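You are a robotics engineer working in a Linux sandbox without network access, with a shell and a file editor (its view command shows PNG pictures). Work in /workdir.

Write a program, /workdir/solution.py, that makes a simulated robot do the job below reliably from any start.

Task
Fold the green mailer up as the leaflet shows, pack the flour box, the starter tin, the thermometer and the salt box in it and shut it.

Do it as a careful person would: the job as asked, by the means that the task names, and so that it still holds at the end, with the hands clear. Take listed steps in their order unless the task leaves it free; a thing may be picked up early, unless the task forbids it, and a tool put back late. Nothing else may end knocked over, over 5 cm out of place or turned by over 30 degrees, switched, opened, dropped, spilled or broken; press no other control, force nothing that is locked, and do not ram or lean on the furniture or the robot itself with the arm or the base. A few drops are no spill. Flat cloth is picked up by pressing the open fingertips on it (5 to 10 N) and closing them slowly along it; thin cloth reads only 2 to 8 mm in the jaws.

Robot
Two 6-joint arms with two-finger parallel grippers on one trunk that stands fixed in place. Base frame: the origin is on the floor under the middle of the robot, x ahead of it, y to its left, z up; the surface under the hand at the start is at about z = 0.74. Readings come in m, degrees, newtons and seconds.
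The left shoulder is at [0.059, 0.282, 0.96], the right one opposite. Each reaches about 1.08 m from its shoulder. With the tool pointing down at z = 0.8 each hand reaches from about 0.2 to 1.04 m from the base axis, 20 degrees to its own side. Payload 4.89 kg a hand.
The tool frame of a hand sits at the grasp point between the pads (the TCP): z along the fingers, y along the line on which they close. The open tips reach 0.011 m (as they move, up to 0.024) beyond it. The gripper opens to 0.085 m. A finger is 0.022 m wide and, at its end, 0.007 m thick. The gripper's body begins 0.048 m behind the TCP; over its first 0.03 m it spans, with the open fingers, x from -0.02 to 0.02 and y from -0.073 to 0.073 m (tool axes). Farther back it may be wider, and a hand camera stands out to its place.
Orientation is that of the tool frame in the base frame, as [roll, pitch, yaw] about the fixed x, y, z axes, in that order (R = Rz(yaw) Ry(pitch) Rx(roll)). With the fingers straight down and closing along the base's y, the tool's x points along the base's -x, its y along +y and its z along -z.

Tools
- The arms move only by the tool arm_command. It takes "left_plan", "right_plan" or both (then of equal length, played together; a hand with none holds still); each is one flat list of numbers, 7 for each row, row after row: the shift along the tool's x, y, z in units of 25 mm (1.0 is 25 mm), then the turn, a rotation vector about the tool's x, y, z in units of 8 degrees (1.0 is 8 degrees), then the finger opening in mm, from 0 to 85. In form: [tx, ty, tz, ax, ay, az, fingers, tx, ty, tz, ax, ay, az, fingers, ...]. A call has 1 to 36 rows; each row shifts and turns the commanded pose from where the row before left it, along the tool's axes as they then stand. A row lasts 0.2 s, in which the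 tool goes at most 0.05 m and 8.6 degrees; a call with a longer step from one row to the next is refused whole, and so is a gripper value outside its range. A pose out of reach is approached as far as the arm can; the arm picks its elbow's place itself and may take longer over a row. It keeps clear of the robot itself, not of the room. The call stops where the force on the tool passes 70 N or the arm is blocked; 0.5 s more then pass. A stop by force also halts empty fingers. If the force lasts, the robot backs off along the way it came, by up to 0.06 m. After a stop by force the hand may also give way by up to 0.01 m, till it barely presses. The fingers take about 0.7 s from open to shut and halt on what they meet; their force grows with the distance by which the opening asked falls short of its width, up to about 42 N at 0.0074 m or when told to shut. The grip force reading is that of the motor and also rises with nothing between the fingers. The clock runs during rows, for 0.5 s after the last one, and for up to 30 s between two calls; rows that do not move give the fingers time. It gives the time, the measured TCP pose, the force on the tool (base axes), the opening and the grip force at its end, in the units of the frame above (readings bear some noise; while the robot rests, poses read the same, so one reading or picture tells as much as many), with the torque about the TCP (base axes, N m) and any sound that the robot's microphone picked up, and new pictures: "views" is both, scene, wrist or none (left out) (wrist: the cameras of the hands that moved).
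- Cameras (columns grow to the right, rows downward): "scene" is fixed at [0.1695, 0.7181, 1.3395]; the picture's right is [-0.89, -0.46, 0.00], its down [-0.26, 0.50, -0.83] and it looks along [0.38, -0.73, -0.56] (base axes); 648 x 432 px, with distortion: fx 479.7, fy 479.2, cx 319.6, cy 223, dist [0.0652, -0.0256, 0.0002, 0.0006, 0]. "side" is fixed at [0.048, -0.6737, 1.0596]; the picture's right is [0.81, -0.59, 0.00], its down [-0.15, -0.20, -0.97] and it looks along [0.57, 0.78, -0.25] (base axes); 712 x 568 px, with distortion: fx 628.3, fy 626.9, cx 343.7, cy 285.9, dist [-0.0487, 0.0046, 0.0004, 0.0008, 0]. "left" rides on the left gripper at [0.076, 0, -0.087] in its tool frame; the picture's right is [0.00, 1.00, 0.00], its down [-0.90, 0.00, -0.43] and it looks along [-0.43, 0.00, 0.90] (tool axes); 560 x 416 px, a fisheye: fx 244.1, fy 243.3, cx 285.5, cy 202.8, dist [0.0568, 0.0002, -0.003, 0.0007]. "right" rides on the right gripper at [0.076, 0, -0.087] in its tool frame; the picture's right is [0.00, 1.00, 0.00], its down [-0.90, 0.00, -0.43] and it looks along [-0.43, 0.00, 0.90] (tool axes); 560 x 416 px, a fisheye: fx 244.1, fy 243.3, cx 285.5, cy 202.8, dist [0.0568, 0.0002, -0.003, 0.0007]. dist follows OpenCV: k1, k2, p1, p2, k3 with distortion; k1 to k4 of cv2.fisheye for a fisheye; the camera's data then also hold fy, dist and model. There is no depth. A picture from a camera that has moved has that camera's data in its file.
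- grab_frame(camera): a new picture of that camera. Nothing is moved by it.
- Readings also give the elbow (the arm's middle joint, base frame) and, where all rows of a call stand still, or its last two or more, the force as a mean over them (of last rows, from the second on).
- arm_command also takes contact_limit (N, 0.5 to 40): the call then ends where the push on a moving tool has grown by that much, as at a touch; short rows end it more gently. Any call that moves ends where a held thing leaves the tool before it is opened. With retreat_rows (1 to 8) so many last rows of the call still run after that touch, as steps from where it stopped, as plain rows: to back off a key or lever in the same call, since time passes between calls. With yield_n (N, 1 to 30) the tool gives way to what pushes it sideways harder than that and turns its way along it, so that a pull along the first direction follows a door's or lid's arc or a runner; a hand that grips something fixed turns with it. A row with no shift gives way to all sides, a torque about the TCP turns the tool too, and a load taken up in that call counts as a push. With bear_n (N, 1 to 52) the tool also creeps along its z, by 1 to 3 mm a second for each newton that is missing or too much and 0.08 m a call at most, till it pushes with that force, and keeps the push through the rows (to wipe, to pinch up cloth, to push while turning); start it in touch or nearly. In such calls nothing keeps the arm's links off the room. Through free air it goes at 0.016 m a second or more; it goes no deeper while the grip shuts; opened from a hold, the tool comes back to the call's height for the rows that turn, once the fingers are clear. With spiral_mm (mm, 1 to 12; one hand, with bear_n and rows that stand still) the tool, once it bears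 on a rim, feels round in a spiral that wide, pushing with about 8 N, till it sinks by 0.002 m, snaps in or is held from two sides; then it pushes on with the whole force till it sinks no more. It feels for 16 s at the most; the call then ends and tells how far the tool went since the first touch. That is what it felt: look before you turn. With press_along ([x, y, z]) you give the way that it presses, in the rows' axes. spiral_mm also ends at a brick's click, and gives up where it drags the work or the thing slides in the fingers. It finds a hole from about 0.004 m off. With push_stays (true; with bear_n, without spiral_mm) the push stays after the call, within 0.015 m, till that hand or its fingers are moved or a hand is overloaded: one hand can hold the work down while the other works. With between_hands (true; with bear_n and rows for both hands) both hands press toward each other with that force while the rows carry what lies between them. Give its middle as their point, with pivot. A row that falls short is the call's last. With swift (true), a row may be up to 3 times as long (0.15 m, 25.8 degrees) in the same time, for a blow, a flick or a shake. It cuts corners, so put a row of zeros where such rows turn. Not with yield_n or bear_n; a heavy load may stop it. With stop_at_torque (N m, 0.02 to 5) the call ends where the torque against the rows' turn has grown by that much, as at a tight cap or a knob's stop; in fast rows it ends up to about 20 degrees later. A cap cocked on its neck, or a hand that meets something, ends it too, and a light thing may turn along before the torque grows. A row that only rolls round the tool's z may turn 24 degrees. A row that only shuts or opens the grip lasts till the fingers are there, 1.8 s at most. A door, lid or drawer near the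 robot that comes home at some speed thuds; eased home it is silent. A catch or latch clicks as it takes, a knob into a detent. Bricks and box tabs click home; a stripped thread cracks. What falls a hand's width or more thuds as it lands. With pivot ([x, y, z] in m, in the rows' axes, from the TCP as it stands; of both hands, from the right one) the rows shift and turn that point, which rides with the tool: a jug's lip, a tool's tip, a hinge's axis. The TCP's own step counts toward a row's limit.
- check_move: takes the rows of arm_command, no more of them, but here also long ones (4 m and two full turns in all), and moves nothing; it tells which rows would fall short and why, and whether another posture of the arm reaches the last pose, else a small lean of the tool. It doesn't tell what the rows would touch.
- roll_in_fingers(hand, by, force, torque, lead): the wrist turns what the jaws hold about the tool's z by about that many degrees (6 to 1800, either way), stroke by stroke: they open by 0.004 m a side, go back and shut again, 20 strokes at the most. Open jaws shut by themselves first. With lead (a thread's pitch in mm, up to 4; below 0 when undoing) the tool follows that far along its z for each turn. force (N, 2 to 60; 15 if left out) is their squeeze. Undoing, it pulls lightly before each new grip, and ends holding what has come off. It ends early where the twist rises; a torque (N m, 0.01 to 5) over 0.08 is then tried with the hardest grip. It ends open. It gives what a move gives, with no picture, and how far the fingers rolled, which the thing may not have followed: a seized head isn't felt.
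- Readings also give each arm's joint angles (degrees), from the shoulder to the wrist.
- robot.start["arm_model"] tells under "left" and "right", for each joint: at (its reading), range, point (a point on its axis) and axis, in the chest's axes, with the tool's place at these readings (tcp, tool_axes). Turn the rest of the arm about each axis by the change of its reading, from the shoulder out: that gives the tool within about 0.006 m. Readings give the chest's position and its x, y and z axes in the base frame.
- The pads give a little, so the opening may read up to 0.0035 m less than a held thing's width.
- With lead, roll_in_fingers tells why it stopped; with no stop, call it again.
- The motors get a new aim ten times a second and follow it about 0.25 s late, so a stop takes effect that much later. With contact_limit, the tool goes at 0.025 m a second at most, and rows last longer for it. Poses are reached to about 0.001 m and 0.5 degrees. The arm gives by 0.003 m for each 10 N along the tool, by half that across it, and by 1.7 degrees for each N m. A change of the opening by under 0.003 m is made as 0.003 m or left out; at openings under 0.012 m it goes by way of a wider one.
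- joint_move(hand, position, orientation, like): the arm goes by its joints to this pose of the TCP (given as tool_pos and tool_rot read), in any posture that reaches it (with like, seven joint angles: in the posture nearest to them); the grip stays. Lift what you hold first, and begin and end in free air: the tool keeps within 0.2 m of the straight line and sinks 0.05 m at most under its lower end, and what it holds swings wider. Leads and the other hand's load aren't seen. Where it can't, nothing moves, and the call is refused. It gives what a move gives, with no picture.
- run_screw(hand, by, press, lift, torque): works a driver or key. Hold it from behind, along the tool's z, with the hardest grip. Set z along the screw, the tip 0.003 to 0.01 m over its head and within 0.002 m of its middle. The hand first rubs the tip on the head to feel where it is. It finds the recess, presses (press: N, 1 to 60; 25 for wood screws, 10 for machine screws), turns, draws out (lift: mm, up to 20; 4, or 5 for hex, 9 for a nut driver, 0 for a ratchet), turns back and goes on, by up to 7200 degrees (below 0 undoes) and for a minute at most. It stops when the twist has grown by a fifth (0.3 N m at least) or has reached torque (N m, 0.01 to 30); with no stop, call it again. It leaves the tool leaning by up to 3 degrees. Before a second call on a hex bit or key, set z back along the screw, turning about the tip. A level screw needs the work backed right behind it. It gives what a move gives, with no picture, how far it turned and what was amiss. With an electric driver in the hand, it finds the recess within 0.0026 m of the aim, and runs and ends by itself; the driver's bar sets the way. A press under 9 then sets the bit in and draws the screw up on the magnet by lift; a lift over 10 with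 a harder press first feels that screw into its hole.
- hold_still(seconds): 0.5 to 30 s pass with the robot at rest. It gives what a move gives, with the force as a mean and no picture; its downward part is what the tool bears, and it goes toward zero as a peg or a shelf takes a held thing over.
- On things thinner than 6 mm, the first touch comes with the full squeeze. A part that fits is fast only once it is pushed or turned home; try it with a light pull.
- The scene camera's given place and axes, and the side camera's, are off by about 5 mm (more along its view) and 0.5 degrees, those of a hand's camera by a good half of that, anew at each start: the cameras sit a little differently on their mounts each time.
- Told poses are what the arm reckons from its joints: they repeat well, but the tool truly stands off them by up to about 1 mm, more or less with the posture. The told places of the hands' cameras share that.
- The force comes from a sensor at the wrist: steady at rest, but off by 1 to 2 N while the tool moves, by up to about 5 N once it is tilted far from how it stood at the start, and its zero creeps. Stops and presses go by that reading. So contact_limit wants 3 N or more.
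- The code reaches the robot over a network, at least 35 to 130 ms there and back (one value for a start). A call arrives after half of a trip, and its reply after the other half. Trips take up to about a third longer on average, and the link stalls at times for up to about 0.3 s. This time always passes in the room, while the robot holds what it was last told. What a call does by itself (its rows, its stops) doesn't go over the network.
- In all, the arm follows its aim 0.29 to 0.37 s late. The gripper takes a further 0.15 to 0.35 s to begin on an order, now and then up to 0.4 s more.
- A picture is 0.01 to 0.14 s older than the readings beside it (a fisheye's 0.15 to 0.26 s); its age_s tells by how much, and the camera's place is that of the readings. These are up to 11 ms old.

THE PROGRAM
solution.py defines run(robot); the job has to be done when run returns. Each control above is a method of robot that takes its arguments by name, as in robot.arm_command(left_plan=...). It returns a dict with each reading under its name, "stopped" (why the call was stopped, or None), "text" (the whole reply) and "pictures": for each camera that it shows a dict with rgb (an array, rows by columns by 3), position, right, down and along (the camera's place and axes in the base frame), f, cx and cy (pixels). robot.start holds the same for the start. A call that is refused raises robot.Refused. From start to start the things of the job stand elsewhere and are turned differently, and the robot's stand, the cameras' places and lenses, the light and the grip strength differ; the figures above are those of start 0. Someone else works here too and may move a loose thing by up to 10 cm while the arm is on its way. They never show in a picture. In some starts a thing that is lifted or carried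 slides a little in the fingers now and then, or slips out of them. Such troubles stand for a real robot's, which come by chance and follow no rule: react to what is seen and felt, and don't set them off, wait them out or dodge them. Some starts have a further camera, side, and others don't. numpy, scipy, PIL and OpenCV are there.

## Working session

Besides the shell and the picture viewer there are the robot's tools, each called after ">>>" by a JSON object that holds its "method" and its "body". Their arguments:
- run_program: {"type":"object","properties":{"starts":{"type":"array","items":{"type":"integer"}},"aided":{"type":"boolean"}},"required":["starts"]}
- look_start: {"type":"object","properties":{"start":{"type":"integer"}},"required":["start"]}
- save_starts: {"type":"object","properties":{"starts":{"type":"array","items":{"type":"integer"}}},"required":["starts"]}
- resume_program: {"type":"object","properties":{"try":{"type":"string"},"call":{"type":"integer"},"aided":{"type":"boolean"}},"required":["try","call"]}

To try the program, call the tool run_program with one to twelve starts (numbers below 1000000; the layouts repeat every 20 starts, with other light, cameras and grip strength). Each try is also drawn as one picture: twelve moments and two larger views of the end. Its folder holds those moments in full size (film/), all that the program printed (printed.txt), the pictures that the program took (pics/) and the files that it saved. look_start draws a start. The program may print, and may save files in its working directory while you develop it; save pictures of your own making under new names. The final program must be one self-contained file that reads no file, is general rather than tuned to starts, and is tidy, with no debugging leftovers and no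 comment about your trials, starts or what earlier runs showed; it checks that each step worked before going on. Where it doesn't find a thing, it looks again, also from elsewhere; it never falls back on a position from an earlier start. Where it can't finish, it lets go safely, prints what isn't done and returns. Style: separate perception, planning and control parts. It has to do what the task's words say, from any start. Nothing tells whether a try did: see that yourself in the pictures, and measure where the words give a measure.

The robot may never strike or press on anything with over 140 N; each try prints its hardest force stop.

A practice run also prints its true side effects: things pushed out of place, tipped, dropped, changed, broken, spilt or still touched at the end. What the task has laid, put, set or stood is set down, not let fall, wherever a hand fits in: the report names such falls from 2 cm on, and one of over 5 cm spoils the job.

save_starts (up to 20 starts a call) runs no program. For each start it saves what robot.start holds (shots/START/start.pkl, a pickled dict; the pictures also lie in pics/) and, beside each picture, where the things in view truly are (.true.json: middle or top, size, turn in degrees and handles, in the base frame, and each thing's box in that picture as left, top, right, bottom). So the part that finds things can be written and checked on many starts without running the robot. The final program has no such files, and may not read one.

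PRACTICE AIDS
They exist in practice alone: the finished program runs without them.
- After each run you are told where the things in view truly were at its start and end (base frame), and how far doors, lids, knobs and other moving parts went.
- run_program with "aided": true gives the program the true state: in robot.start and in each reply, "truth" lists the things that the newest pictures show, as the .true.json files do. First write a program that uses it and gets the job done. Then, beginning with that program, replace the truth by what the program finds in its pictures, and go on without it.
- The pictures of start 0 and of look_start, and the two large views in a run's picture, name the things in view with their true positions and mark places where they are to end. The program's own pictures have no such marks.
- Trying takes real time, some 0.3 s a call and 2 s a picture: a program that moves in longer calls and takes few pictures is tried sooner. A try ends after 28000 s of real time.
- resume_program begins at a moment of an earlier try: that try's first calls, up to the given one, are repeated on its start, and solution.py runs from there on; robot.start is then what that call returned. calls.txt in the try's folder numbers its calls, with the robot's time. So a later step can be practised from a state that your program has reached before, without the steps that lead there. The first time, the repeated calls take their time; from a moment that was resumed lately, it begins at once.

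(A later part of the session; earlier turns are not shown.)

>>> {"method": "run_program", "body": {"starts": [120,122,126,128,131,133,134,137,139]}}

```text
start 120: the program ran to its end; ended at 789 s after 379 calls; force stops 0; side effects: none; picture: runs/058_start120/film.png
truly, at the start (base frame, m): green mailer middle [0.557, -0.039, 0.741], turned -112.0 degrees; flour box middle [0.522, 0.224, 0.748], turned 48.0 degrees; green mailer inside top [0.561, -0.041, 0.743], turned -112.0 degrees; starter tin middle [0.542, 0.39, 0.749], turned -5.0 degrees; thermometer middle [0.464, -0.306, 0.748], turned 125.0 degrees; salt box middle [0.575, -0.299, 0.748], turned -159.0 degrees; green mailer right back ear middle [0.59, -0.175, 0.741], turned to 0.0 degrees (shut 90.0, open 0.0); green mailer right lid wing middle [0.671, -0.198, 0.741], turned to 0.0 degrees (shut 90.0, open 0.0); green mailer right wall top middle [0.499, -0.183, 0.741], turned to 0.0 degrees (shut 90.0, open 0.0); green mailer right inner wall middle [0.487, -0.212, 0.741], turned to 0.0 degrees (shut 90.0, open 0.0); green mailer right outer wall middle [0.511, -0.153, 0.741], turned to -0.0 degrees (shut 90.0, open 0.0); green mailer back wall middle [0.634, -0.071, 0.741], turned to -0.0 degrees (shut 90.0, open 0.0); green mailer lid middle [0.71, -0.102, 0.741], turned to -0.0 degrees (shut 90.0, open 0.0); green mailer right front ear middle [0.439, -0.113, 0.741], turned to -0.0 degrees (shut 90.0, open 0.0); green mailer tuck flap middle [0.781, -0.131, 0.741], turned to -0.0 degrees (shut 90.0, open 0.0); warmer lid middle [0.687, 0.48, 0.755], turned -90.0 degrees
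truly, at the end (base frame, m): green mailer middle [0.596, -0.019, 0.741], turned -90.0 degrees; flour box middle [0.594, 0.013, 0.751], turned 0.0 degrees; green mailer inside top [0.6, -0.019, 0.743], turned -90.0 degrees; starter tin middle [0.596, 0.017, 0.769], turned -8.0 degrees; thermometer middle [0.598, -0.051, 0.751], turned 90.0 degrees; salt box middle [0.596, -0.051, 0.768], turned 179.0 degrees; green mailer right wall top middle [0.596, -0.11, 0.799], turned to 91.2 degrees (shut 90.0, open 0.0); green mailer left wall top middle [0.595, 0.071, 0.799], turned to 92.6 degrees (shut 90.0, open 0.0); green mailer right outer wall middle [0.596, -0.113, 0.771], turned to 89.5 degrees (shut 90.0, open 0.0); green mailer left outer wall middle [0.595, 0.074, 0.771], turned to 89.5 degrees (shut 90.0, open 0.0); green mailer right back ear middle [0.626, -0.109, 0.769], turned to 89.5 degrees (shut 90.0, open 0.0); green mailer left back ear middle [0.625, 0.071, 0.769], turned to 89.5 degrees (shut 90.0, open 0.0); green mailer right lid wing middle [0.597, -0.097, 0.777], turned to 100.8 degrees (shut 90.0, open 0.0); green mailer left lid wing middle [0.597, 0.058, 0.777], turned to 102.1 degrees (shut 90.0, open 0.0); green mailer right inner wall middle [0.596, -0.106, 0.771], turned to 88.1 degrees (shut 90.0, open 0.0); green mailer left inner wall middle [0.595, 0.067, 0.771], turned to 86.7 degrees (shut 90.0, open 0.0)
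truly, parts that move: green mailer right back ear turns from 90 (shut) to 0 (open) degrees: 0 at the start, -74.9 to 149.5 on the way, 89.5 at the end; green mailer right lid wing turns from 90 (shut) to 0 (open) degrees: 0 at the start, 0 to 168.5 on the way, 100.8 at the end; green mailer right wall top turns from 90 (shut) to 0 (open) degrees: 0 at the start, 0 to 98.5 on the way, 91.2 at the end; green mailer right inner wall turns from 90 (shut) to 0 (open) degrees: 0 at the start, 0 to 110.4 on the way, 88.1 at the end; green mailer right outer wall turns from 90 (shut) to 0 (open) degrees: -0 at the start, -0 to 90 on the way, 89.5 at the end; green mailer back wall turns from 90 (shut) to 0 (open) degrees: -0 at the start, -0 to 161.3 on the way, 90.3 at the end; green mailer lid turns from 90 (shut) to 0 (open) degrees: -0 at the start, -4.4 to 91.5 on the way, 91.5 at the end; green mailer right front ear turns from 90 (shut) to 0 (open) degrees: -0 at the start, -68.1 to 148.7 on the way, 89.5 at the end
The mailer is folded, packed and shut.

start 122: the program ran to its end; ended at 807 s after 388 calls; force stops 0; side effects: none; picture: runs/058_start122/film.png
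truly, at the start (base frame, m): green mailer middle [0.611, -0.046, 0.741], turned -67.0 degrees; flour box middle [0.587, 0.331, 0.748], turned 40.0 degrees; green mailer inside top [0.615, -0.044, 0.743], turned -67.0 degrees; starter tin middle [0.746, 0.195, 0.749], turned -158.0 degrees; thermometer middle [0.649, -0.324, 0.748], turned -124.0 degrees; salt box middle [0.538, -0.276, 0.748], turned 65.0 degrees; green mailer right front ear middle [0.581, -0.182, 0.741], turned to -0.0 degrees (shut 90.0, open 0.0); green mailer right inner wall middle [0.684, -0.217, 0.741], turned to 0.0 degrees (shut 90.0, open 0.0); green mailer right wall top middle [0.672, -0.188, 0.741], turned to 0.0 degrees (shut 90.0, open 0.0); letter s block middle [0.537, -0.47, 0.753], turned -82.0 degrees; letter h block middle [0.602, -0.475, 0.753], turned -87.0 degrees; green mailer left lid wing middle [0.722, 0.114, 0.741], turned to 0.0 degrees (shut 90.0, open 0.0); green mailer right outer wall middle [0.659, -0.158, 0.741], turned to -0.0 degrees (shut 90.0, open 0.0); letter o block middle [0.672, -0.465, 0.753], turned -170.0 degrees; green mailer left back ear middle [0.642, 0.091, 0.741], turned to 0.0 degrees (shut 90.0, open 0.0); green mailer left inner wall middle [0.538, 0.126, 0.741], turned to 0.0 degrees (shut 90.0, open 0.0)
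truly, at the end (base frame, m): green mailer middle [0.604, -0.004, 0.741], turned -89.0 degrees; flour box middle [0.605, 0.028, 0.751], turned 1.0 degrees; green mailer inside top [0.608, -0.004, 0.743], turned -89.0 degrees; starter tin middle [0.605, 0.031, 0.769], turned -157.0 degrees; thermometer middle [0.604, -0.037, 0.751], turned -89.0 degrees; salt box middle [0.605, -0.038, 0.768], turned 1.0 degrees; green mailer left wall top middle [0.603, 0.086, 0.799], turned to 92.3 degrees (shut 90.0, open 0.0); green mailer right wall top middle [0.605, -0.094, 0.8], turned to 89.3 degrees (shut 90.0, open 0.0); green mailer left outer wall middle [0.603, 0.09, 0.771], turned to 89.5 degrees (shut 90.0, open 0.0); green mailer left back ear middle [0.633, 0.087, 0.769], turned to 89.5 degrees (shut 90.0, open 0.0); green mailer right outer wall middle [0.605, -0.097, 0.771], turned to 89.5 degrees (shut 90.0, open 0.0); green mailer left lid wing middle [0.604, 0.074, 0.777], turned to 101.6 degrees (shut 90.0, open 0.0); green mailer left inner wall middle [0.603, 0.082, 0.771], turned to 87.0 degrees (shut 90.0, open 0.0); green mailer right back ear middle [0.635, -0.094, 0.769], turned to 89.5 degrees (shut 90.0, open 0.0); green mailer right lid wing middle [0.606, -0.082, 0.777], turned to 101.0 degrees (shut 90.0, open 0.0); green mailer right inner wall middle [0.605, -0.09, 0.771], turned to 90.0 degrees (shut 90.0, open 0.0)
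truly, parts that move: green mailer right front ear turns from 90 (shut) to 0 (open) degrees: -0 at the start, -68.2 to 144 on the way, 89.5 at the end; green mailer right inner wall turns from 90 (shut) to 0 (open) degrees: 0 at the start, 0 to 110.2 on the way, 90 at the end; green mailer right wall top turns from 90 (shut) to 0 (open) degrees: 0 at the start, -0.8 to 99.2 on the way, 89.3 at the end; green mailer left lid wing turns from 90 (shut) to 0 (open) degrees: 0 at the start, 0 to 169.4 on the way, 101.6 at the end; green mailer right outer wall turns from 90 (shut) to 0 (open) degrees: -0 at the start, -0 to 90.4 on the way, 89.5 at the end; green mailer left back ear turns from 90 (shut) to 0 (open) degrees: 0 at the start, -74.2 to 148.3 on the way, 89.5 at the end; green mailer left inner wall turns from 90 (shut) to 0 (open) degrees: 0 at the start, 0 to 110.5 on the way, 87 at the end; green mailer left wall top turns from 90 (shut) to 0 (open) degrees: 0 at the start, 0 to 99.3 on the way, 92.3 at the end
The mailer is folded, packed and shut.

start 126: the program ran to its end; ended at 955 s after 457 calls; force stops 0; side effects: none; picture: runs/058_start126/film.png
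truly, at the start (base frame, m): green mailer middle [0.443, 0.016, 0.741], turned -86.0 degrees; flour box middle [0.625, 0.364, 0.748], turned -142.0 degrees; green mailer inside top [0.447, 0.016, 0.743], turned -86.0 degrees; starter tin middle [0.515, 0.294, 0.749], turned 5.0 degrees; thermometer middle [0.668, -0.25, 0.748], turned -13.0 degrees; salt box middle [0.661, -0.152, 0.748], turned -171.0 degrees; green mailer right back ear middle [0.533, -0.092, 0.741], turned to 0.0 degrees (shut 90.0, open 0.0); green mailer left lid wing middle [0.6, 0.131, 0.741], turned to 0.0 degrees (shut 90.0, open 0.0); green mailer right wall top middle [0.455, -0.139, 0.741], turned to 0.0 degrees (shut 90.0, open 0.0); green mailer right inner wall middle [0.457, -0.171, 0.741], turned to 0.0 degrees (shut 90.0, open 0.0); green mailer right outer wall middle [0.453, -0.107, 0.741], turned to -0.0 degrees (shut 90.0, open 0.0); green mailer right lid wing middle [0.616, -0.075, 0.741], turned to 0.0 degrees (shut 90.0, open 0.0); green mailer left back ear middle [0.516, 0.135, 0.741], turned to 0.0 degrees (shut 90.0, open 0.0); green mailer back wall middle [0.526, 0.022, 0.741], turned to -0.0 degrees (shut 90.0, open 0.0); warmer lid middle [0.687, 0.53, 0.755], turned -90.0 degrees; green mailer right front ear middle [0.37, -0.104, 0.741], turned to -0.0 degrees (shut 90.0, open 0.0)
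truly, at the end (base frame, m): green mailer middle [0.598, 0.0, 0.741], turned -89.0 degrees; flour box middle [0.596, 0.034, 0.751], turned -178.0 degrees; green mailer inside top [0.602, 0.0, 0.743], turned -89.0 degrees; starter tin middle [0.597, 0.038, 0.769], turned 11.0 degrees; thermometer middle [0.598, -0.033, 0.751], turned 2.0 degrees; salt box middle [0.596, -0.033, 0.768], turned -178.0 degrees; green mailer left wall top middle [0.595, 0.09, 0.799], turned to 92.3 degrees (shut 90.0, open 0.0); green mailer right wall top middle [0.6, -0.09, 0.8], turned to 90.4 degrees (shut 90.0, open 0.0); green mailer left outer wall middle [0.595, 0.093, 0.771], turned to 89.5 degrees (shut 90.0, open 0.0); green mailer left back ear middle [0.625, 0.091, 0.769], turned to 89.5 degrees (shut 90.0, open 0.0); green mailer right outer wall middle [0.6, -0.094, 0.771], turned to 89.5 degrees (shut 90.0, open 0.0); green mailer left lid wing middle [0.597, 0.077, 0.777], turned to 102.8 degrees (shut 90.0, open 0.0); green mailer left inner wall middle [0.595, 0.086, 0.771], turned to 86.9 degrees (shut 90.0, open 0.0); green mailer right back ear middle [0.63, -0.089, 0.769], turned to 89.5 degrees (shut 90.0, open 0.0); green mailer right lid wing middle [0.601, -0.078, 0.777], turned to 100.4 degrees (shut 90.0, open 0.0); green mailer right inner wall middle [0.6, -0.086, 0.771], turned to 88.9 degrees (shut 90.0, open 0.0)
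truly, parts that move: green mailer right back ear turns from 90 (shut) to 0 (open) degrees: 0 at the start, -75.6 to 150.2 on the way, 89.5 at the end; green mailer left lid wing turns from 90 (shut) to 0 (open) degrees: 0 at the start, 0 to 171.4 on the way, 102.8 at the end; green mailer right wall top turns from 90 (shut) to 0 (open) degrees: 0 at the start, -0.9 to 98.3 on the way, 90.4 at the end; green mailer right inner wall turns from 90 (shut) to 0 (open) degrees: 0 at the start, 0 to 110.4 on the way, 88.9 at the end; green mailer right outer wall turns from 90 (shut) to 0 (open) degrees: -0 at the start, -0 to 90.3 on the way, 89.5 at the end; green mailer right lid wing turns from 90 (shut) to 0 (open) degrees: 0 at the start, 0 to 168.5 on the way, 100.4 at the end; green mailer left back ear turns from 90 (shut) to 0 (open) degrees: 0 at the start, -75.6 to 156 on the way, 89.5 at the end; green mailer back wall turns from 90 (shut) to 0 (open) degrees: -0 at the start, -0 to 161.5 on the way, 90.5 at the end
FAILED [279] pack: the thing left the fingers
FAILED [345] pack: the salt box stands too close to the mailer
The mailer is folded, packed and shut.

start 128: the program ran to its end; ended at 763 s after 375 calls; force stops 0; side effects: none; picture: runs/058_start128/film.png
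truly, at the start (base frame, m): green mailer middle [0.596, 0.07, 0.741], turned -94.0 degrees; flour box middle [0.644, 0.379, 0.748], turned 33.0 degrees; green mailer inside top [0.6, 0.069, 0.743], turned -94.0 degrees; starter tin middle [0.761, 0.351, 0.749], turned -107.0 degrees; thermometer middle [0.61, -0.239, 0.748], turned -54.0 degrees; salt box middle [0.779, -0.243, 0.748], turned -149.0 degrees; green mailer right inner wall middle [0.583, -0.116, 0.741], turned to 0.0 degrees (shut 90.0, open 0.0); green mailer right wall top middle [0.585, -0.085, 0.741], turned to 0.0 degrees (shut 90.0, open 0.0); green mailer right outer wall middle [0.588, -0.053, 0.741], turned to -0.0 degrees (shut 90.0, open 0.0); green mailer right front ear middle [0.507, -0.038, 0.741], turned to -0.0 degrees (shut 90.0, open 0.0); green mailer left inner wall middle [0.609, 0.256, 0.741], turned to 0.0 degrees (shut 90.0, open 0.0); green mailer left wall top middle [0.607, 0.224, 0.741], turned to 0.0 degrees (shut 90.0, open 0.0); green mailer right back ear middle [0.67, -0.049, 0.741], turned to 0.0 degrees (shut 90.0, open 0.0); green mailer left outer wall middle [0.605, 0.192, 0.741], turned to -0.0 degrees (shut 90.0, open 0.0); green mailer left back ear middle [0.685, 0.177, 0.741], turned to 0.0 degrees (shut 90.0, open 0.0); green mailer left front ear middle [0.523, 0.189, 0.741], turned to -0.0 degrees (shut 90.0, open 0.0)
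truly, at the end (base frame, m): green mailer middle [0.6, 0.074, 0.741], turned -90.0 degrees; flour box middle [0.601, 0.107, 0.751], turned 0.0 degrees; green mailer inside top [0.604, 0.074, 0.743], turned -90.0 degrees; starter tin middle [0.601, 0.111, 0.769], turned -107.0 degrees; thermometer middle [0.597, 0.041, 0.751], turned -91.0 degrees; salt box middle [0.597, 0.042, 0.768], turned 179.0 degrees; green mailer right wall top middle [0.599, -0.016, 0.8], turned to 89.8 degrees (shut 90.0, open 0.0); green mailer left wall top middle [0.6, 0.164, 0.799], turned to 93.0 degrees (shut 90.0, open 0.0); green mailer right outer wall middle [0.599, -0.02, 0.771], turned to 89.5 degrees (shut 90.0, open 0.0); green mailer left outer wall middle [0.6, 0.167, 0.771], turned to 89.5 degrees (shut 90.0, open 0.0); green mailer right back ear middle [0.629, -0.017, 0.769], turned to 89.5 degrees (shut 90.0, open 0.0); green mailer left back ear middle [0.63, 0.164, 0.769], turned to 89.5 degrees (shut 90.0, open 0.0); green mailer right lid wing middle [0.6, -0.005, 0.777], turned to 99.6 degrees (shut 90.0, open 0.0); green mailer right inner wall middle [0.599, -0.013, 0.771], turned to 89.5 degrees (shut 90.0, open 0.0); green mailer left lid wing middle [0.601, 0.151, 0.777], turned to 102.4 degrees (shut 90.0, open 0.0); green mailer left inner wall middle [0.6, 0.16, 0.771], turned to 86.3 degrees (shut 90.0, open 0.0)
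truly, parts that move: green mailer right inner wall turns from 90 (shut) to 0 (open) degrees: 0 at the start, 0 to 110.3 on the way, 89.5 at the end; green mailer right wall top turns from 90 (shut) to 0 (open) degrees: 0 at the start, 0 to 98.1 on the way, 89.8 at the end; green mailer right outer wall turns from 90 (shut) to 0 (open) degrees: -0 at the start, -0.3 to 90 on the way, 89.5 at the end; green mailer right front ear turns from 90 (shut) to 0 (open) degrees: -0 at the start, -69.2 to 150.1 on the way, 89.5 at the end; green mailer left inner wall turns from 90 (shut) to 0 (open) degrees: 0 at the start, 0 to 109.9 on the way, 86.3 at the end; green mailer left wall top turns from 90 (shut) to 0 (open) degrees: 0 at the start, -0.9 to 99.3 on the way, 93 at the end; green mailer right back ear turns from 90 (shut) to 0 (open) degrees: 0 at the start, -75.7 to 147.6 on the way, 89.5 at the end; green mailer left outer wall turns from 90 (shut) to 0 (open) degrees: -0 at the start, -0.1 to 90.3 on the way, 89.5 at the end
The mailer is folded, packed and shut.

start 131: the program ran to its end; ended at 516 s after 228 calls; force stops 0; side effects: starter kit front is still touched; starter kit left inner is still touched; picture: runs/058_start131/film.png
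truly, at the start (base frame, m): green mailer middle [0.54, 0.008, 0.741], turned -71.0 degrees; flour box middle [0.486, 0.314, 0.748], turned -147.0 degrees; green mailer inside top [0.543, 0.009, 0.743], turned -71.0 degrees; starter tin middle [0.385, 0.254, 0.749], turned -99.0 degrees; thermometer middle [0.487, -0.36, 0.748], turned 47.0 degrees; salt box middle [0.688, -0.338, 0.748], turned 123.0 degrees; green mailer right inner wall middle [0.599, -0.169, 0.741], turned to 0.0 degrees (shut 90.0, open 0.0); green mailer right wall top middle [0.589, -0.139, 0.741], turned to 0.0 degrees (shut 90.0, open 0.0); green mailer right front ear middle [0.499, -0.126, 0.741], turned to -0.0 degrees (shut 90.0, open 0.0); green mailer right outer wall middle [0.579, -0.108, 0.741], turned to -0.0 degrees (shut 90.0, open 0.0); letter o block middle [0.572, -0.515, 0.753], turned -170.0 degrees; green mailer left inner wall middle [0.48, 0.185, 0.741], turned to 0.0 degrees (shut 90.0, open 0.0); letter h block middle [0.502, -0.525, 0.753], turned -87.0 degrees; green mailer left back ear middle [0.581, 0.142, 0.741], turned to 0.0 degrees (shut 90.0, open 0.0); green mailer left wall top middle [0.49, 0.155, 0.741], turned to 0.0 degrees (shut 90.0, open 0.0); green mailer right back ear middle [0.653, -0.073, 0.741], turned to 0.0 degrees (shut 90.0, open 0.0)
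truly, at the end (base frame, m): green mailer middle [0.843, 0.243, 0.95], turned -37.0 degrees; flour box middle [0.486, 0.314, 0.748], turned -147.0 degrees; green mailer inside top [0.846, 0.246, 0.951], turned -37.0 degrees; starter tin middle [0.385, 0.254, 0.749], turned -99.0 degrees; thermometer middle [0.487, -0.36, 0.748], turned 47.0 degrees; salt box middle [0.688, -0.338, 0.748], turned 123.0 degrees; green mailer front wall middle [0.833, 0.185, 0.973], turned to 86.5 degrees (shut 90.0, open 0.0); green mailer left front ear middle [0.801, 0.24, 1.041], turned to 88.4 degrees (shut 90.0, open 0.0); green mailer left inner wall middle [0.84, 0.253, 1.035], turned to 70.9 degrees (shut 90.0, open 0.0); green mailer left wall top middle [0.834, 0.259, 1.064], turned to 57.1 degrees (shut 90.0, open 0.0); green mailer left outer wall middle [0.814, 0.27, 1.044], turned to 82.1 degrees (shut 90.0, open 0.0); green mailer left back ear middle [0.833, 0.294, 1.035], turned to 88.8 degrees (shut 90.0, open 0.0); green mailer back wall middle [0.891, 0.278, 0.964], turned to 89.5 degrees (shut 90.0, open 0.0); green mailer lid middle [0.947, 0.249, 1.015], turned to 1.0 degrees (shut 90.0, open 0.0); green mailer left lid wing middle [0.896, 0.288, 1.096], turned to 1.1 degrees (shut 90.0, open 0.0); green mailer right front ear middle [0.891, 0.171, 0.901], turned to 89.4 degrees (shut 90.0, open 0.0)
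truly, parts that move: green mailer right inner wall turns from 90 (shut) to 0 (open) degrees: 0 at the start, 0 to 109.5 on the way, 86.5 at the end; green mailer right wall top turns from 90 (shut) to 0 (open) degrees: 0 at the start, -0.8 to 98.7 on the way, 92.8 at the end; green mailer right front ear turns from 90 (shut) to 0 (open) degrees: -0 at the start, -69.8 to 147.5 on the way, 89.4 at the end; green mailer right outer wall turns from 90 (shut) to 0 (open) degrees: -0 at the start, -0 to 90 on the way, 89.5 at the end; green mailer left inner wall turns from 90 (shut) to 0 (open) degrees: 0 at the start, 0 to 110.2 on the way, 70.9 at the end; green mailer left back ear turns from 90 (shut) to 0 (open) degrees: 0 at the start, -74.6 to 149.3 on the way, 88.8 at the end; green mailer left wall top turns from 90 (shut) to 0 (open) degrees: 0 at the start, 0 to 98.2 on the way, 57.1 at the end; green mailer right back ear turns from 90 (shut) to 0 (open) degrees: 0 at the start, -74.6 to 152.3 on the way, 89.5 at the end
Stopped: the mailer is not to be seen. Not done: fold it up, pack it, shut it.

start 133: the program ran to its end; ended at 782 s after 384 calls; force stops 0; side effects: none; picture: runs/058_start133/film.png
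truly, at the start (base frame, m): green mailer middle [0.477, 0.023, 0.741], turned -91.0 degrees; flour box middle [0.673, 0.245, 0.748], turned -170.0 degrees; green mailer inside top [0.481, 0.022, 0.743], turned -91.0 degrees; starter tin middle [0.379, 0.282, 0.749], turned 147.0 degrees; thermometer middle [0.525, -0.288, 0.748], turned 8.0 degrees; salt box middle [0.377, -0.371, 0.748], turned 166.0 degrees; green mailer left back ear middle [0.56, 0.135, 0.741], turned to 0.0 degrees (shut 90.0, open 0.0); green mailer left wall top middle [0.479, 0.177, 0.741], turned to 0.0 degrees (shut 90.0, open 0.0); green mailer left inner wall middle [0.48, 0.209, 0.741], turned to 0.0 degrees (shut 90.0, open 0.0); green mailer left outer wall middle [0.479, 0.145, 0.741], turned to -0.0 degrees (shut 90.0, open 0.0); green mailer right lid wing middle [0.64, -0.083, 0.741], turned to 0.0 degrees (shut 90.0, open 0.0); green mailer right back ear middle [0.557, -0.092, 0.741], turned to 0.0 degrees (shut 90.0, open 0.0); green mailer left lid wing middle [0.643, 0.123, 0.741], turned to 0.0 degrees (shut 90.0, open 0.0); green mailer right inner wall middle [0.474, -0.164, 0.741], turned to 0.0 degrees (shut 90.0, open 0.0); green mailer left front ear middle [0.397, 0.137, 0.741], turned to -0.0 degrees (shut 90.0, open 0.0); green mailer right wall top middle [0.474, -0.132, 0.741], turned to 0.0 degrees (shut 90.0, open 0.0)
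truly, at the end (base frame, m): green mailer middle [0.59, -0.015, 0.741], turned -89.0 degrees; flour box middle [0.589, 0.019, 0.751], turned -178.0 degrees; green mailer inside top [0.594, -0.015, 0.743], turned -89.0 degrees; starter tin middle [0.591, 0.023, 0.769], turned 147.0 degrees; thermometer middle [0.59, -0.047, 0.751], turned 1.0 degrees; salt box middle [0.59, -0.048, 0.768], turned -179.0 degrees; green mailer left wall top middle [0.589, 0.075, 0.799], turned to 92.7 degrees (shut 90.0, open 0.0); green mailer right wall top middle [0.591, -0.106, 0.8], turned to 88.3 degrees (shut 90.0, open 0.0); green mailer left outer wall middle [0.589, 0.078, 0.771], turned to 89.5 degrees (shut 90.0, open 0.0); green mailer right outer wall middle [0.591, -0.109, 0.771], turned to 89.5 degrees (shut 90.0, open 0.0); green mailer left back ear middle [0.619, 0.075, 0.769], turned to 89.5 degrees (shut 90.0, open 0.0); green mailer left lid wing middle [0.591, 0.063, 0.777], turned to 100.5 degrees (shut 90.0, open 0.0); green mailer right back ear middle [0.622, -0.105, 0.769], turned to 89.5 degrees (shut 90.0, open 0.0); green mailer right lid wing middle [0.593, -0.093, 0.777], turned to 101.6 degrees (shut 90.0, open 0.0); green mailer left inner wall middle [0.589, 0.071, 0.771], turned to 86.6 degrees (shut 90.0, open 0.0); green mailer right inner wall middle [0.591, -0.102, 0.771], turned to 91.0 degrees (shut 90.0, open 0.0)
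truly, parts that move: green mailer left back ear turns from 90 (shut) to 0 (open) degrees: 0 at the start, -74.4 to 154.4 on the way, 89.5 at the end; green mailer left wall top turns from 90 (shut) to 0 (open) degrees: 0 at the start, -0.9 to 99.3 on the way, 92.7 at the end; green mailer left inner wall turns from 90 (shut) to 0 (open) degrees: 0 at the start, 0 to 108.7 on the way, 86.6 at the end; green mailer left outer wall turns from 90 (shut) to 0 (open) degrees: -0 at the start, -0 to 90.3 on the way, 89.5 at the end; green mailer right lid wing turns from 90 (shut) to 0 (open) degrees: 0 at the start, 0 to 169.4 on the way, 101.6 at the end; green mailer right back ear turns from 90 (shut) to 0 (open) degrees: 0 at the start, -74.4 to 148.4 on the way, 89.5 at the end; green mailer left lid wing turns from 90 (shut) to 0 (open) degrees: 0 at the start, 0 to 168.7 on the way, 100.5 at the end; green mailer right inner wall turns from 90 (shut) to 0 (open) degrees: 0 at the start, 0 to 110.4 on the way, 91 at the end
The mailer is folded, packed and shut.

start 134: the program ran to its end; ended at 825 s after 412 calls; force stops 0; side effects: none; picture: runs/058_start134/film.png
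truly, at the start (base frame, m): green mailer middle [0.577, 0.071, 0.741], turned -100.0 degrees; flour box middle [0.543, 0.403, 0.748], turned -5.0 degrees; green mailer inside top [0.581, 0.071, 0.743], turned -100.0 degrees; starter tin middle [0.758, 0.244, 0.749], turned -105.0 degrees; thermometer middle [0.555, -0.292, 0.748], turned -66.0 degrees; salt box middle [0.713, -0.162, 0.748], turned -177.0 degrees; green mailer left inner wall middle [0.61, 0.255, 0.741], turned to 0.0 degrees (shut 90.0, open 0.0); green mailer left wall top middle [0.604, 0.224, 0.741], turned to 0.0 degrees (shut 90.0, open 0.0); green mailer left front ear middle [0.517, 0.197, 0.741], turned to -0.0 degrees (shut 90.0, open 0.0); green mailer left outer wall middle [0.599, 0.192, 0.741], turned to -0.0 degrees (shut 90.0, open 0.0); green mailer left back ear middle [0.678, 0.169, 0.741], turned to 0.0 degrees (shut 90.0, open 0.0); post cap middle [0.517, 0.504, 0.746], turned -90.0 degrees; green mailer right inner wall middle [0.545, -0.112, 0.741], turned to 0.0 degrees (shut 90.0, open 0.0); green mailer front wall middle [0.496, 0.086, 0.741], turned to 0.0 degrees (shut 90.0, open 0.0); green mailer right wall top middle [0.55, -0.081, 0.741], turned to 0.0 degrees (shut 90.0, open 0.0); green mailer right outer wall middle [0.556, -0.049, 0.741], turned to -0.0 degrees (shut 90.0, open 0.0)
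truly, at the end (base frame, m): green mailer middle [0.566, 0.031, 0.741], turned -90.0 degrees; flour box middle [0.564, 0.066, 0.751], turned 0.0 degrees; green mailer inside top [0.57, 0.031, 0.743], turned -90.0 degrees; starter tin middle [0.564, 0.07, 0.769], turned -102.0 degrees; thermometer middle [0.566, 0.0, 0.751], turned -90.0 degrees; salt box middle [0.563, -0.001, 0.768], turned 180.0 degrees; green mailer right wall top middle [0.566, -0.059, 0.799], turned to 90.5 degrees (shut 90.0, open 0.0); green mailer left wall top middle [0.566, 0.121, 0.8], turned to 87.8 degrees (shut 90.0, open 0.0); green mailer right outer wall middle [0.566, -0.063, 0.771], turned to 89.5 degrees (shut 90.0, open 0.0); green mailer left outer wall middle [0.566, 0.125, 0.771], turned to 89.5 degrees (shut 90.0, open 0.0); green mailer left back ear middle [0.597, 0.121, 0.769], turned to 89.5 degrees (shut 90.0, open 0.0); green mailer right back ear middle [0.596, -0.059, 0.769], turned to 89.5 degrees (shut 90.0, open 0.0); green mailer right lid wing middle [0.568, -0.047, 0.777], turned to 100.2 degrees (shut 90.0, open 0.0); green mailer left lid wing middle [0.568, 0.109, 0.777], turned to 101.0 degrees (shut 90.0, open 0.0); green mailer left inner wall middle [0.566, 0.117, 0.771], turned to 91.4 degrees (shut 90.0, open 0.0); green mailer right inner wall middle [0.566, -0.055, 0.771], turned to 88.8 degrees (shut 90.0, open 0.0)
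truly, parts that move: green mailer left inner wall turns from 90 (shut) to 0 (open) degrees: 0 at the start, 0 to 109.9 on the way, 91.4 at the end; green mailer left wall top turns from 90 (shut) to 0 (open) degrees: 0 at the start, -0.9 to 98.4 on the way, 87.8 at the end; green mailer left front ear turns from 90 (shut) to 0 (open) degrees: -0 at the start, -64.7 to 143.1 on the way, 89.5 at the end; green mailer left outer wall turns from 90 (shut) to 0 (open) degrees: -0 at the start, -0 to 90 on the way, 89.5 at the end; green mailer left back ear turns from 90 (shut) to 0 (open) degrees: 0 at the start, -73.4 to 150.8 on the way, 89.5 at the end; green mailer right inner wall turns from 90 (shut) to 0 (open) degrees: 0 at the start, 0 to 110.3 on the way, 88.8 at the end; green mailer front wall turns from 90 (shut) to 0 (open) degrees: 0 at the start, 0 to 158.4 on the way, 89.7 at the end; green mailer right wall top turns from 90 (shut) to 0 (open) degrees: 0 at the start, 0 to 98.3 on the way, 90.5 at the end
FAILED [311] pack: the salt box stands too close to the mailer
The mailer is folded, packed and shut.

start 137: the program ran to its end; ended at 805 s after 403 calls; force stops 0; side effects: none; picture: runs/058_start137/film.png
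truly, at the start (base frame, m): green mailer middle [0.584, -0.083, 0.741], turned -56.0 degrees; flour box middle [0.76, 0.235, 0.748], turned 91.0 degrees; green mailer inside top [0.588, -0.081, 0.743], turned -56.0 degrees; starter tin middle [0.545, 0.413, 0.749], turned -149.0 degrees; thermometer middle [0.519, -0.391, 0.748], turned 59.0 degrees; salt box middle [0.799, -0.16, 0.748], turned -126.0 degrees; letter o block middle [0.622, -0.465, 0.753], turned -170.0 degrees; green mailer right inner wall middle [0.689, -0.238, 0.741], turned to 0.0 degrees (shut 90.0, open 0.0); green mailer right wall top middle [0.671, -0.212, 0.741], turned to 0.0 degrees (shut 90.0, open 0.0); letter h block middle [0.552, -0.475, 0.753], turned -87.0 degrees; green mailer right front ear middle [0.58, -0.223, 0.741], turned to -0.0 degrees (shut 90.0, open 0.0); green mailer right outer wall middle [0.653, -0.185, 0.741], turned to -0.0 degrees (shut 90.0, open 0.0); green mailer left lid wing middle [0.663, 0.095, 0.741], turned to 0.0 degrees (shut 90.0, open 0.0); letter s block middle [0.487, -0.47, 0.753], turned -82.0 degrees; green mailer right back ear middle [0.716, -0.132, 0.741], turned to 0.0 degrees (shut 90.0, open 0.0); green mailer left back ear middle [0.588, 0.057, 0.741], turned to 0.0 degrees (shut 90.0, open 0.0)
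truly, at the end (base frame, m): green mailer middle [0.597, 0.018, 0.741], turned -90.0 degrees; flour box middle [0.599, 0.05, 0.751], turned 180.0 degrees; green mailer inside top [0.601, 0.018, 0.743], turned -90.0 degrees; starter tin middle [0.599, 0.054, 0.769], turned -90.0 degrees; thermometer middle [0.598, -0.014, 0.751], turned 90.0 degrees; salt box middle [0.598, -0.014, 0.768], turned -180.0 degrees; green mailer left wall top middle [0.597, 0.108, 0.799], turned to 92.3 degrees (shut 90.0, open 0.0); green mailer right wall top middle [0.597, -0.072, 0.8], turned to 89.4 degrees (shut 90.0, open 0.0); green mailer left outer wall middle [0.597, 0.111, 0.771], turned to 89.5 degrees (shut 90.0, open 0.0); green mailer right outer wall middle [0.597, -0.076, 0.771], turned to 89.5 degrees (shut 90.0, open 0.0); green mailer left back ear middle [0.627, 0.108, 0.769], turned to 89.5 degrees (shut 90.0, open 0.0); green mailer left lid wing middle [0.598, 0.096, 0.777], turned to 101.5 degrees (shut 90.0, open 0.0); green mailer right back ear middle [0.627, -0.072, 0.769], turned to 89.5 degrees (shut 90.0, open 0.0); green mailer left inner wall middle [0.597, 0.104, 0.771], turned to 87.0 degrees (shut 90.0, open 0.0); green mailer right lid wing middle [0.598, -0.06, 0.777], turned to 101.6 degrees (shut 90.0, open 0.0); green mailer right inner wall middle [0.597, -0.069, 0.771], turned to 89.9 degrees (shut 90.0, open 0.0)
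truly, parts that move: green mailer right inner wall turns from 90 (shut) to 0 (open) degrees: 0 at the start, 0 to 110.3 on the way, 89.9 at the end; green mailer right wall top turns from 90 (shut) to 0 (open) degrees: 0 at the start, -0.9 to 98.1 on the way, 89.4 at the end; green mailer right front ear turns from 90 (shut) to 0 (open) degrees: -0 at the start, -69.3 to 144.8 on the way, 89.5 at the end; green mailer right outer wall turns from 90 (shut) to 0 (open) degrees: -0 at the start, -0 to 90.3 on the way, 89.5 at the end; green mailer left lid wing turns from 90 (shut) to 0 (open) degrees: 0 at the start, 0 to 169.3 on the way, 101.5 at the end; green mailer right back ear turns from 90 (shut) to 0 (open) degrees: 0 at the start, -75.2 to 153.1 on the way, 89.5 at the end; green mailer left back ear turns from 90 (shut) to 0 (open) degrees: 0 at the start, -75.2 to 149.3 on the way, 89.5 at the end; green mailer left inner wall turns from 90 (shut) to 0 (open) degrees: 0 at the start, 0 to 110.5 on the way, 87 at the end
FAILED [232] pack: the thing left the fingers
The mailer is folded, packed and shut.

start 139: the program ran to its end; ended at 862 s after 408 calls; force stops 0; side effects: none; picture: runs/058_start139/film.png
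truly, at the start (base frame, m): green mailer middle [0.503, 0.104, 0.741], turned -102.0 degrees; flour box middle [0.435, 0.333, 0.748], turned 108.0 degrees; green mailer inside top [0.507, 0.103, 0.743], turned -102.0 degrees; starter tin middle [0.75, 0.279, 0.749], turned 108.0 degrees; thermometer middle [0.598, -0.178, 0.748], turned 80.0 degrees; salt box middle [0.52, -0.199, 0.748], turned -40.0 degrees; green mailer left inner wall middle [0.542, 0.287, 0.741], turned to 0.0 degrees (shut 90.0, open 0.0); green mailer left wall top middle [0.535, 0.256, 0.741], turned to 0.0 degrees (shut 90.0, open 0.0); green mailer left front ear middle [0.447, 0.232, 0.741], turned to -0.0 degrees (shut 90.0, open 0.0); green mailer left outer wall middle [0.529, 0.224, 0.741], turned to -0.0 degrees (shut 90.0, open 0.0); post cap middle [0.417, 0.504, 0.746], turned -90.0 degrees; green mailer right back ear middle [0.56, -0.024, 0.741], turned to 0.0 degrees (shut 90.0, open 0.0); green mailer right inner wall middle [0.465, -0.078, 0.741], turned to 0.0 degrees (shut 90.0, open 0.0); green mailer right lid wing middle [0.643, -0.031, 0.741], turned to 0.0 degrees (shut 90.0, open 0.0); green mailer left back ear middle [0.607, 0.199, 0.741], turned to 0.0 degrees (shut 90.0, open 0.0); post cap middle [0.417, 0.556, 0.746], turned -90.0 degrees
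truly, at the end (base frame, m): green mailer middle [0.604, 0.0, 0.741], turned -90.0 degrees; flour box middle [0.604, 0.034, 0.751], turned 180.0 degrees; green mailer inside top [0.608, 0.0, 0.743], turned -90.0 degrees; starter tin middle [0.603, 0.039, 0.769], turned 112.0 degrees; thermometer middle [0.606, -0.031, 0.751], turned 90.0 degrees; salt box middle [0.605, -0.03, 0.768], turned -1.0 degrees; green mailer right wall top middle [0.604, -0.09, 0.799], turned to 92.0 degrees (shut 90.0, open 0.0); green mailer left wall top middle [0.604, 0.09, 0.8], turned to 90.0 degrees (shut 90.0, open 0.0); green mailer right outer wall middle [0.604, -0.094, 0.771], turned to 89.5 degrees (shut 90.0, open 0.0); green mailer right back ear middle [0.634, -0.09, 0.769], turned to 89.5 degrees (shut 90.0, open 0.0); green mailer right lid wing middle [0.605, -0.078, 0.777], turned to 101.9 degrees (shut 90.0, open 0.0); green mailer left outer wall middle [0.604, 0.094, 0.771], turned to 89.5 degrees (shut 90.0, open 0.0); green mailer right inner wall middle [0.604, -0.086, 0.771], turned to 87.3 degrees (shut 90.0, open 0.0); green mailer left back ear middle [0.634, 0.09, 0.769], turned to 89.5 degrees (shut 90.0, open 0.0); green mailer left lid wing middle [0.606, 0.078, 0.777], turned to 101.0 degrees (shut 90.0, open 0.0); green mailer left inner wall middle [0.604, 0.086, 0.771], turned to 89.3 degrees (shut 90.0, open 0.0)
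truly, parts that move: green mailer left inner wall turns from 90 (shut) to 0 (open) degrees: 0 at the start, 0 to 109.1 on the way, 89.3 at the end; green mailer left wall top turns from 90 (shut) to 0 (open) degrees: 0 at the start, -0.8 to 98.2 on the way, 90 at the end; green mailer left front ear turns from 90 (shut) to 0 (open) degrees: -0 at the start, -68.6 to 145.6 on the way, 89.5 at the end; green mailer left outer wall turns from 90 (shut) to 0 (open) degrees: -0 at the start, -0 to 90.2 on the way, 89.5 at the end; green mailer right back ear turns from 90 (shut) to 0 (open) degrees: 0 at the start, -75.4 to 149.2 on the way, 89.5 at the end; green mailer right inner wall turns from 90 (shut) to 0 (open) degrees: 0 at the start, 0 to 109.9 on the way, 87.3 at the end; green mailer right lid wing turns from 90 (shut) to 0 (open) degrees: 0 at the start, 0 to 170.2 on the way, 101.9 at the end; green mailer left back ear turns from 90 (shut) to 0 (open) degrees: 0 at the start, -75.4 to 150.8 on the way, 89.5 at the end
The mailer is folded, packed and shut.
```

```bash
cd /workdir && ls && ./lg 058_start131 185 228 | head -120
```

```text
aa
dev
dry
lg
mk
nt
old
pics
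runs
shots
sm
solution.py
src
start0
tmp
[185] l [-23.7  90.3  92.4] F[ 0.2 -0.7  1.5] g0.0
[186] l [-24.   90.   92.6] F[ 0.3 -0.9  1.3] g0.0
[187] l [18.  90.3 92.3] F[-0.1 -0.9  1.3] g0.0
[188] l [17.9 90.2 92.6] F[ 0.  -0.8  1.2] g0.0
[189] l [  7.9  90.2 130.2] F[ 0.1 -0.6  1.3] g0.0
[190] r [-53.7 -48.   55.9] F[ 0.4 -0.4  0.7] g25.9
[191] r [-54.3 -95.5 131.4] F[ 0.5 -0.2  0.4] g25.9
[192] l [ 29.1 215.2 251.3] F[ 1.2 -0.3 -1. ] g19.9 r [  30.3 -215.5  251. ] F[-0.3 -0.  -0.5] g19.9
LOOK [195] t444 q [0.68] at 604.4 5.1 -0.5  | F=92 B=90 lfe=90 lbe=90 lo=90 lt=90 li=90 rfe=80 rbe=80
DO [195] roll_side_wall -1
[196] l [-54.7  72.8  93.3] F[ 1.  -1.5  2.1] g43.9
[197] l [-55.5  49.4  55.3] F[ 1.2 -1.1  1.5] g43.9
[198] l [-55.5  49.5  55.2] F[ 1.3 -1.4  1.2] g2.9
[201] r [ -10.6 -252.5  144. ] F[0.4 0.  2.4] g0.0
[202] l [-55.1  63.6  64.8] F[ 1.4 -2.1  1.8] g2.9 r [ -10.1 -272.9   44.1] F[0.4 0.  2.3] g0.0
[203] r [  -9.9 -212.9   44.3] F[ 0.1 -0.5  2.1] g0.0
[204] l [-54.8  49.5  56.5] F[ 0.7 -0.9  4.6] g3.1
[205] r [-10.5 -74.9  82.2] F[-0.2  0.4  1.7] g42.5
[206] r [ -9.8 -74.5  46.8] F[-0.1  0.1  2.7] g42.5
[207] r [-10.2 -90.3  50.8] F[-0.6 -0.7 -7.6] g9.1
[208] r [-10.5 -89.9  44. ] F[-6.5 -3.5 18.8] g9.1
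[209] r [-10.6 -89.9  43.1] F[-0.2 -0.5  0.3] g30.0
[210] r [ -2.  -89.5 107.1] F[-0.6 -0.7  0.4] g0.0
[211] r [ -2.  -89.5  93.7] F[-0.1 -0.2  0.7] g0.0
[212] ['heard: click, click']
[212] r [ -2.2 -89.5  92.6] F[-0.2 -0.3  0.1] g0.0
[213] r [-11.1 -89.5 130.7] F[-0.1  0.1  0.5] g0.0
[214] l [-55.1  49.8  57.2] F[ 0.7 -1.7  1.5] g25.9
[215] l [-55.4  96.8 130.7] F[ 0.8 -2.4  0.4] g25.9
[216] l [ 29.3 216.  250.5] F[ 0.5 -0.3 -1.2] g19.9 r [  29.9 -215.2  251.3] F[-0.4  0.3 -0.2] g19.9
[220] l [-495.5  303.6  320. ] F[ 1.2 -0.5 -1.5] g85.2 r [-393.5 -125.7  319.9] F[-0.1 -0.2 -0.1] g85.2
[224] l [-240.8 -104.8  321.2] F[ 0.6  0.4 -1.4] g85.2 r [ 167.1 -273.7  320.7] F[-0.4 -0.1 -0.2] g85.2
LOOK [227] t513 q [0.02] at 873.5 -24.5 -56.0  | F=92 B=93 lfe=90 lbe=90 lo=90 lt=90 li=90 rfe=90 rbe=90 ro=90 rt=90 ri=90
Stopped: the mailer is not to be seen. Not done: fold it up, pack it, shut it.
[228] ['left hand out of reach, approached as far as the arm can: row 6 (row 6: joint 3 at its end (1 is at the shoulder); short by 0.011 m and 1.0 degrees)']
[228] l [-203.9   75.1  287.7] F[ 0.4 -0.  -1.8] g20.4 r [  33.8 -255.5  286.1] F[0.3 0.4 0.1] g20.4
```

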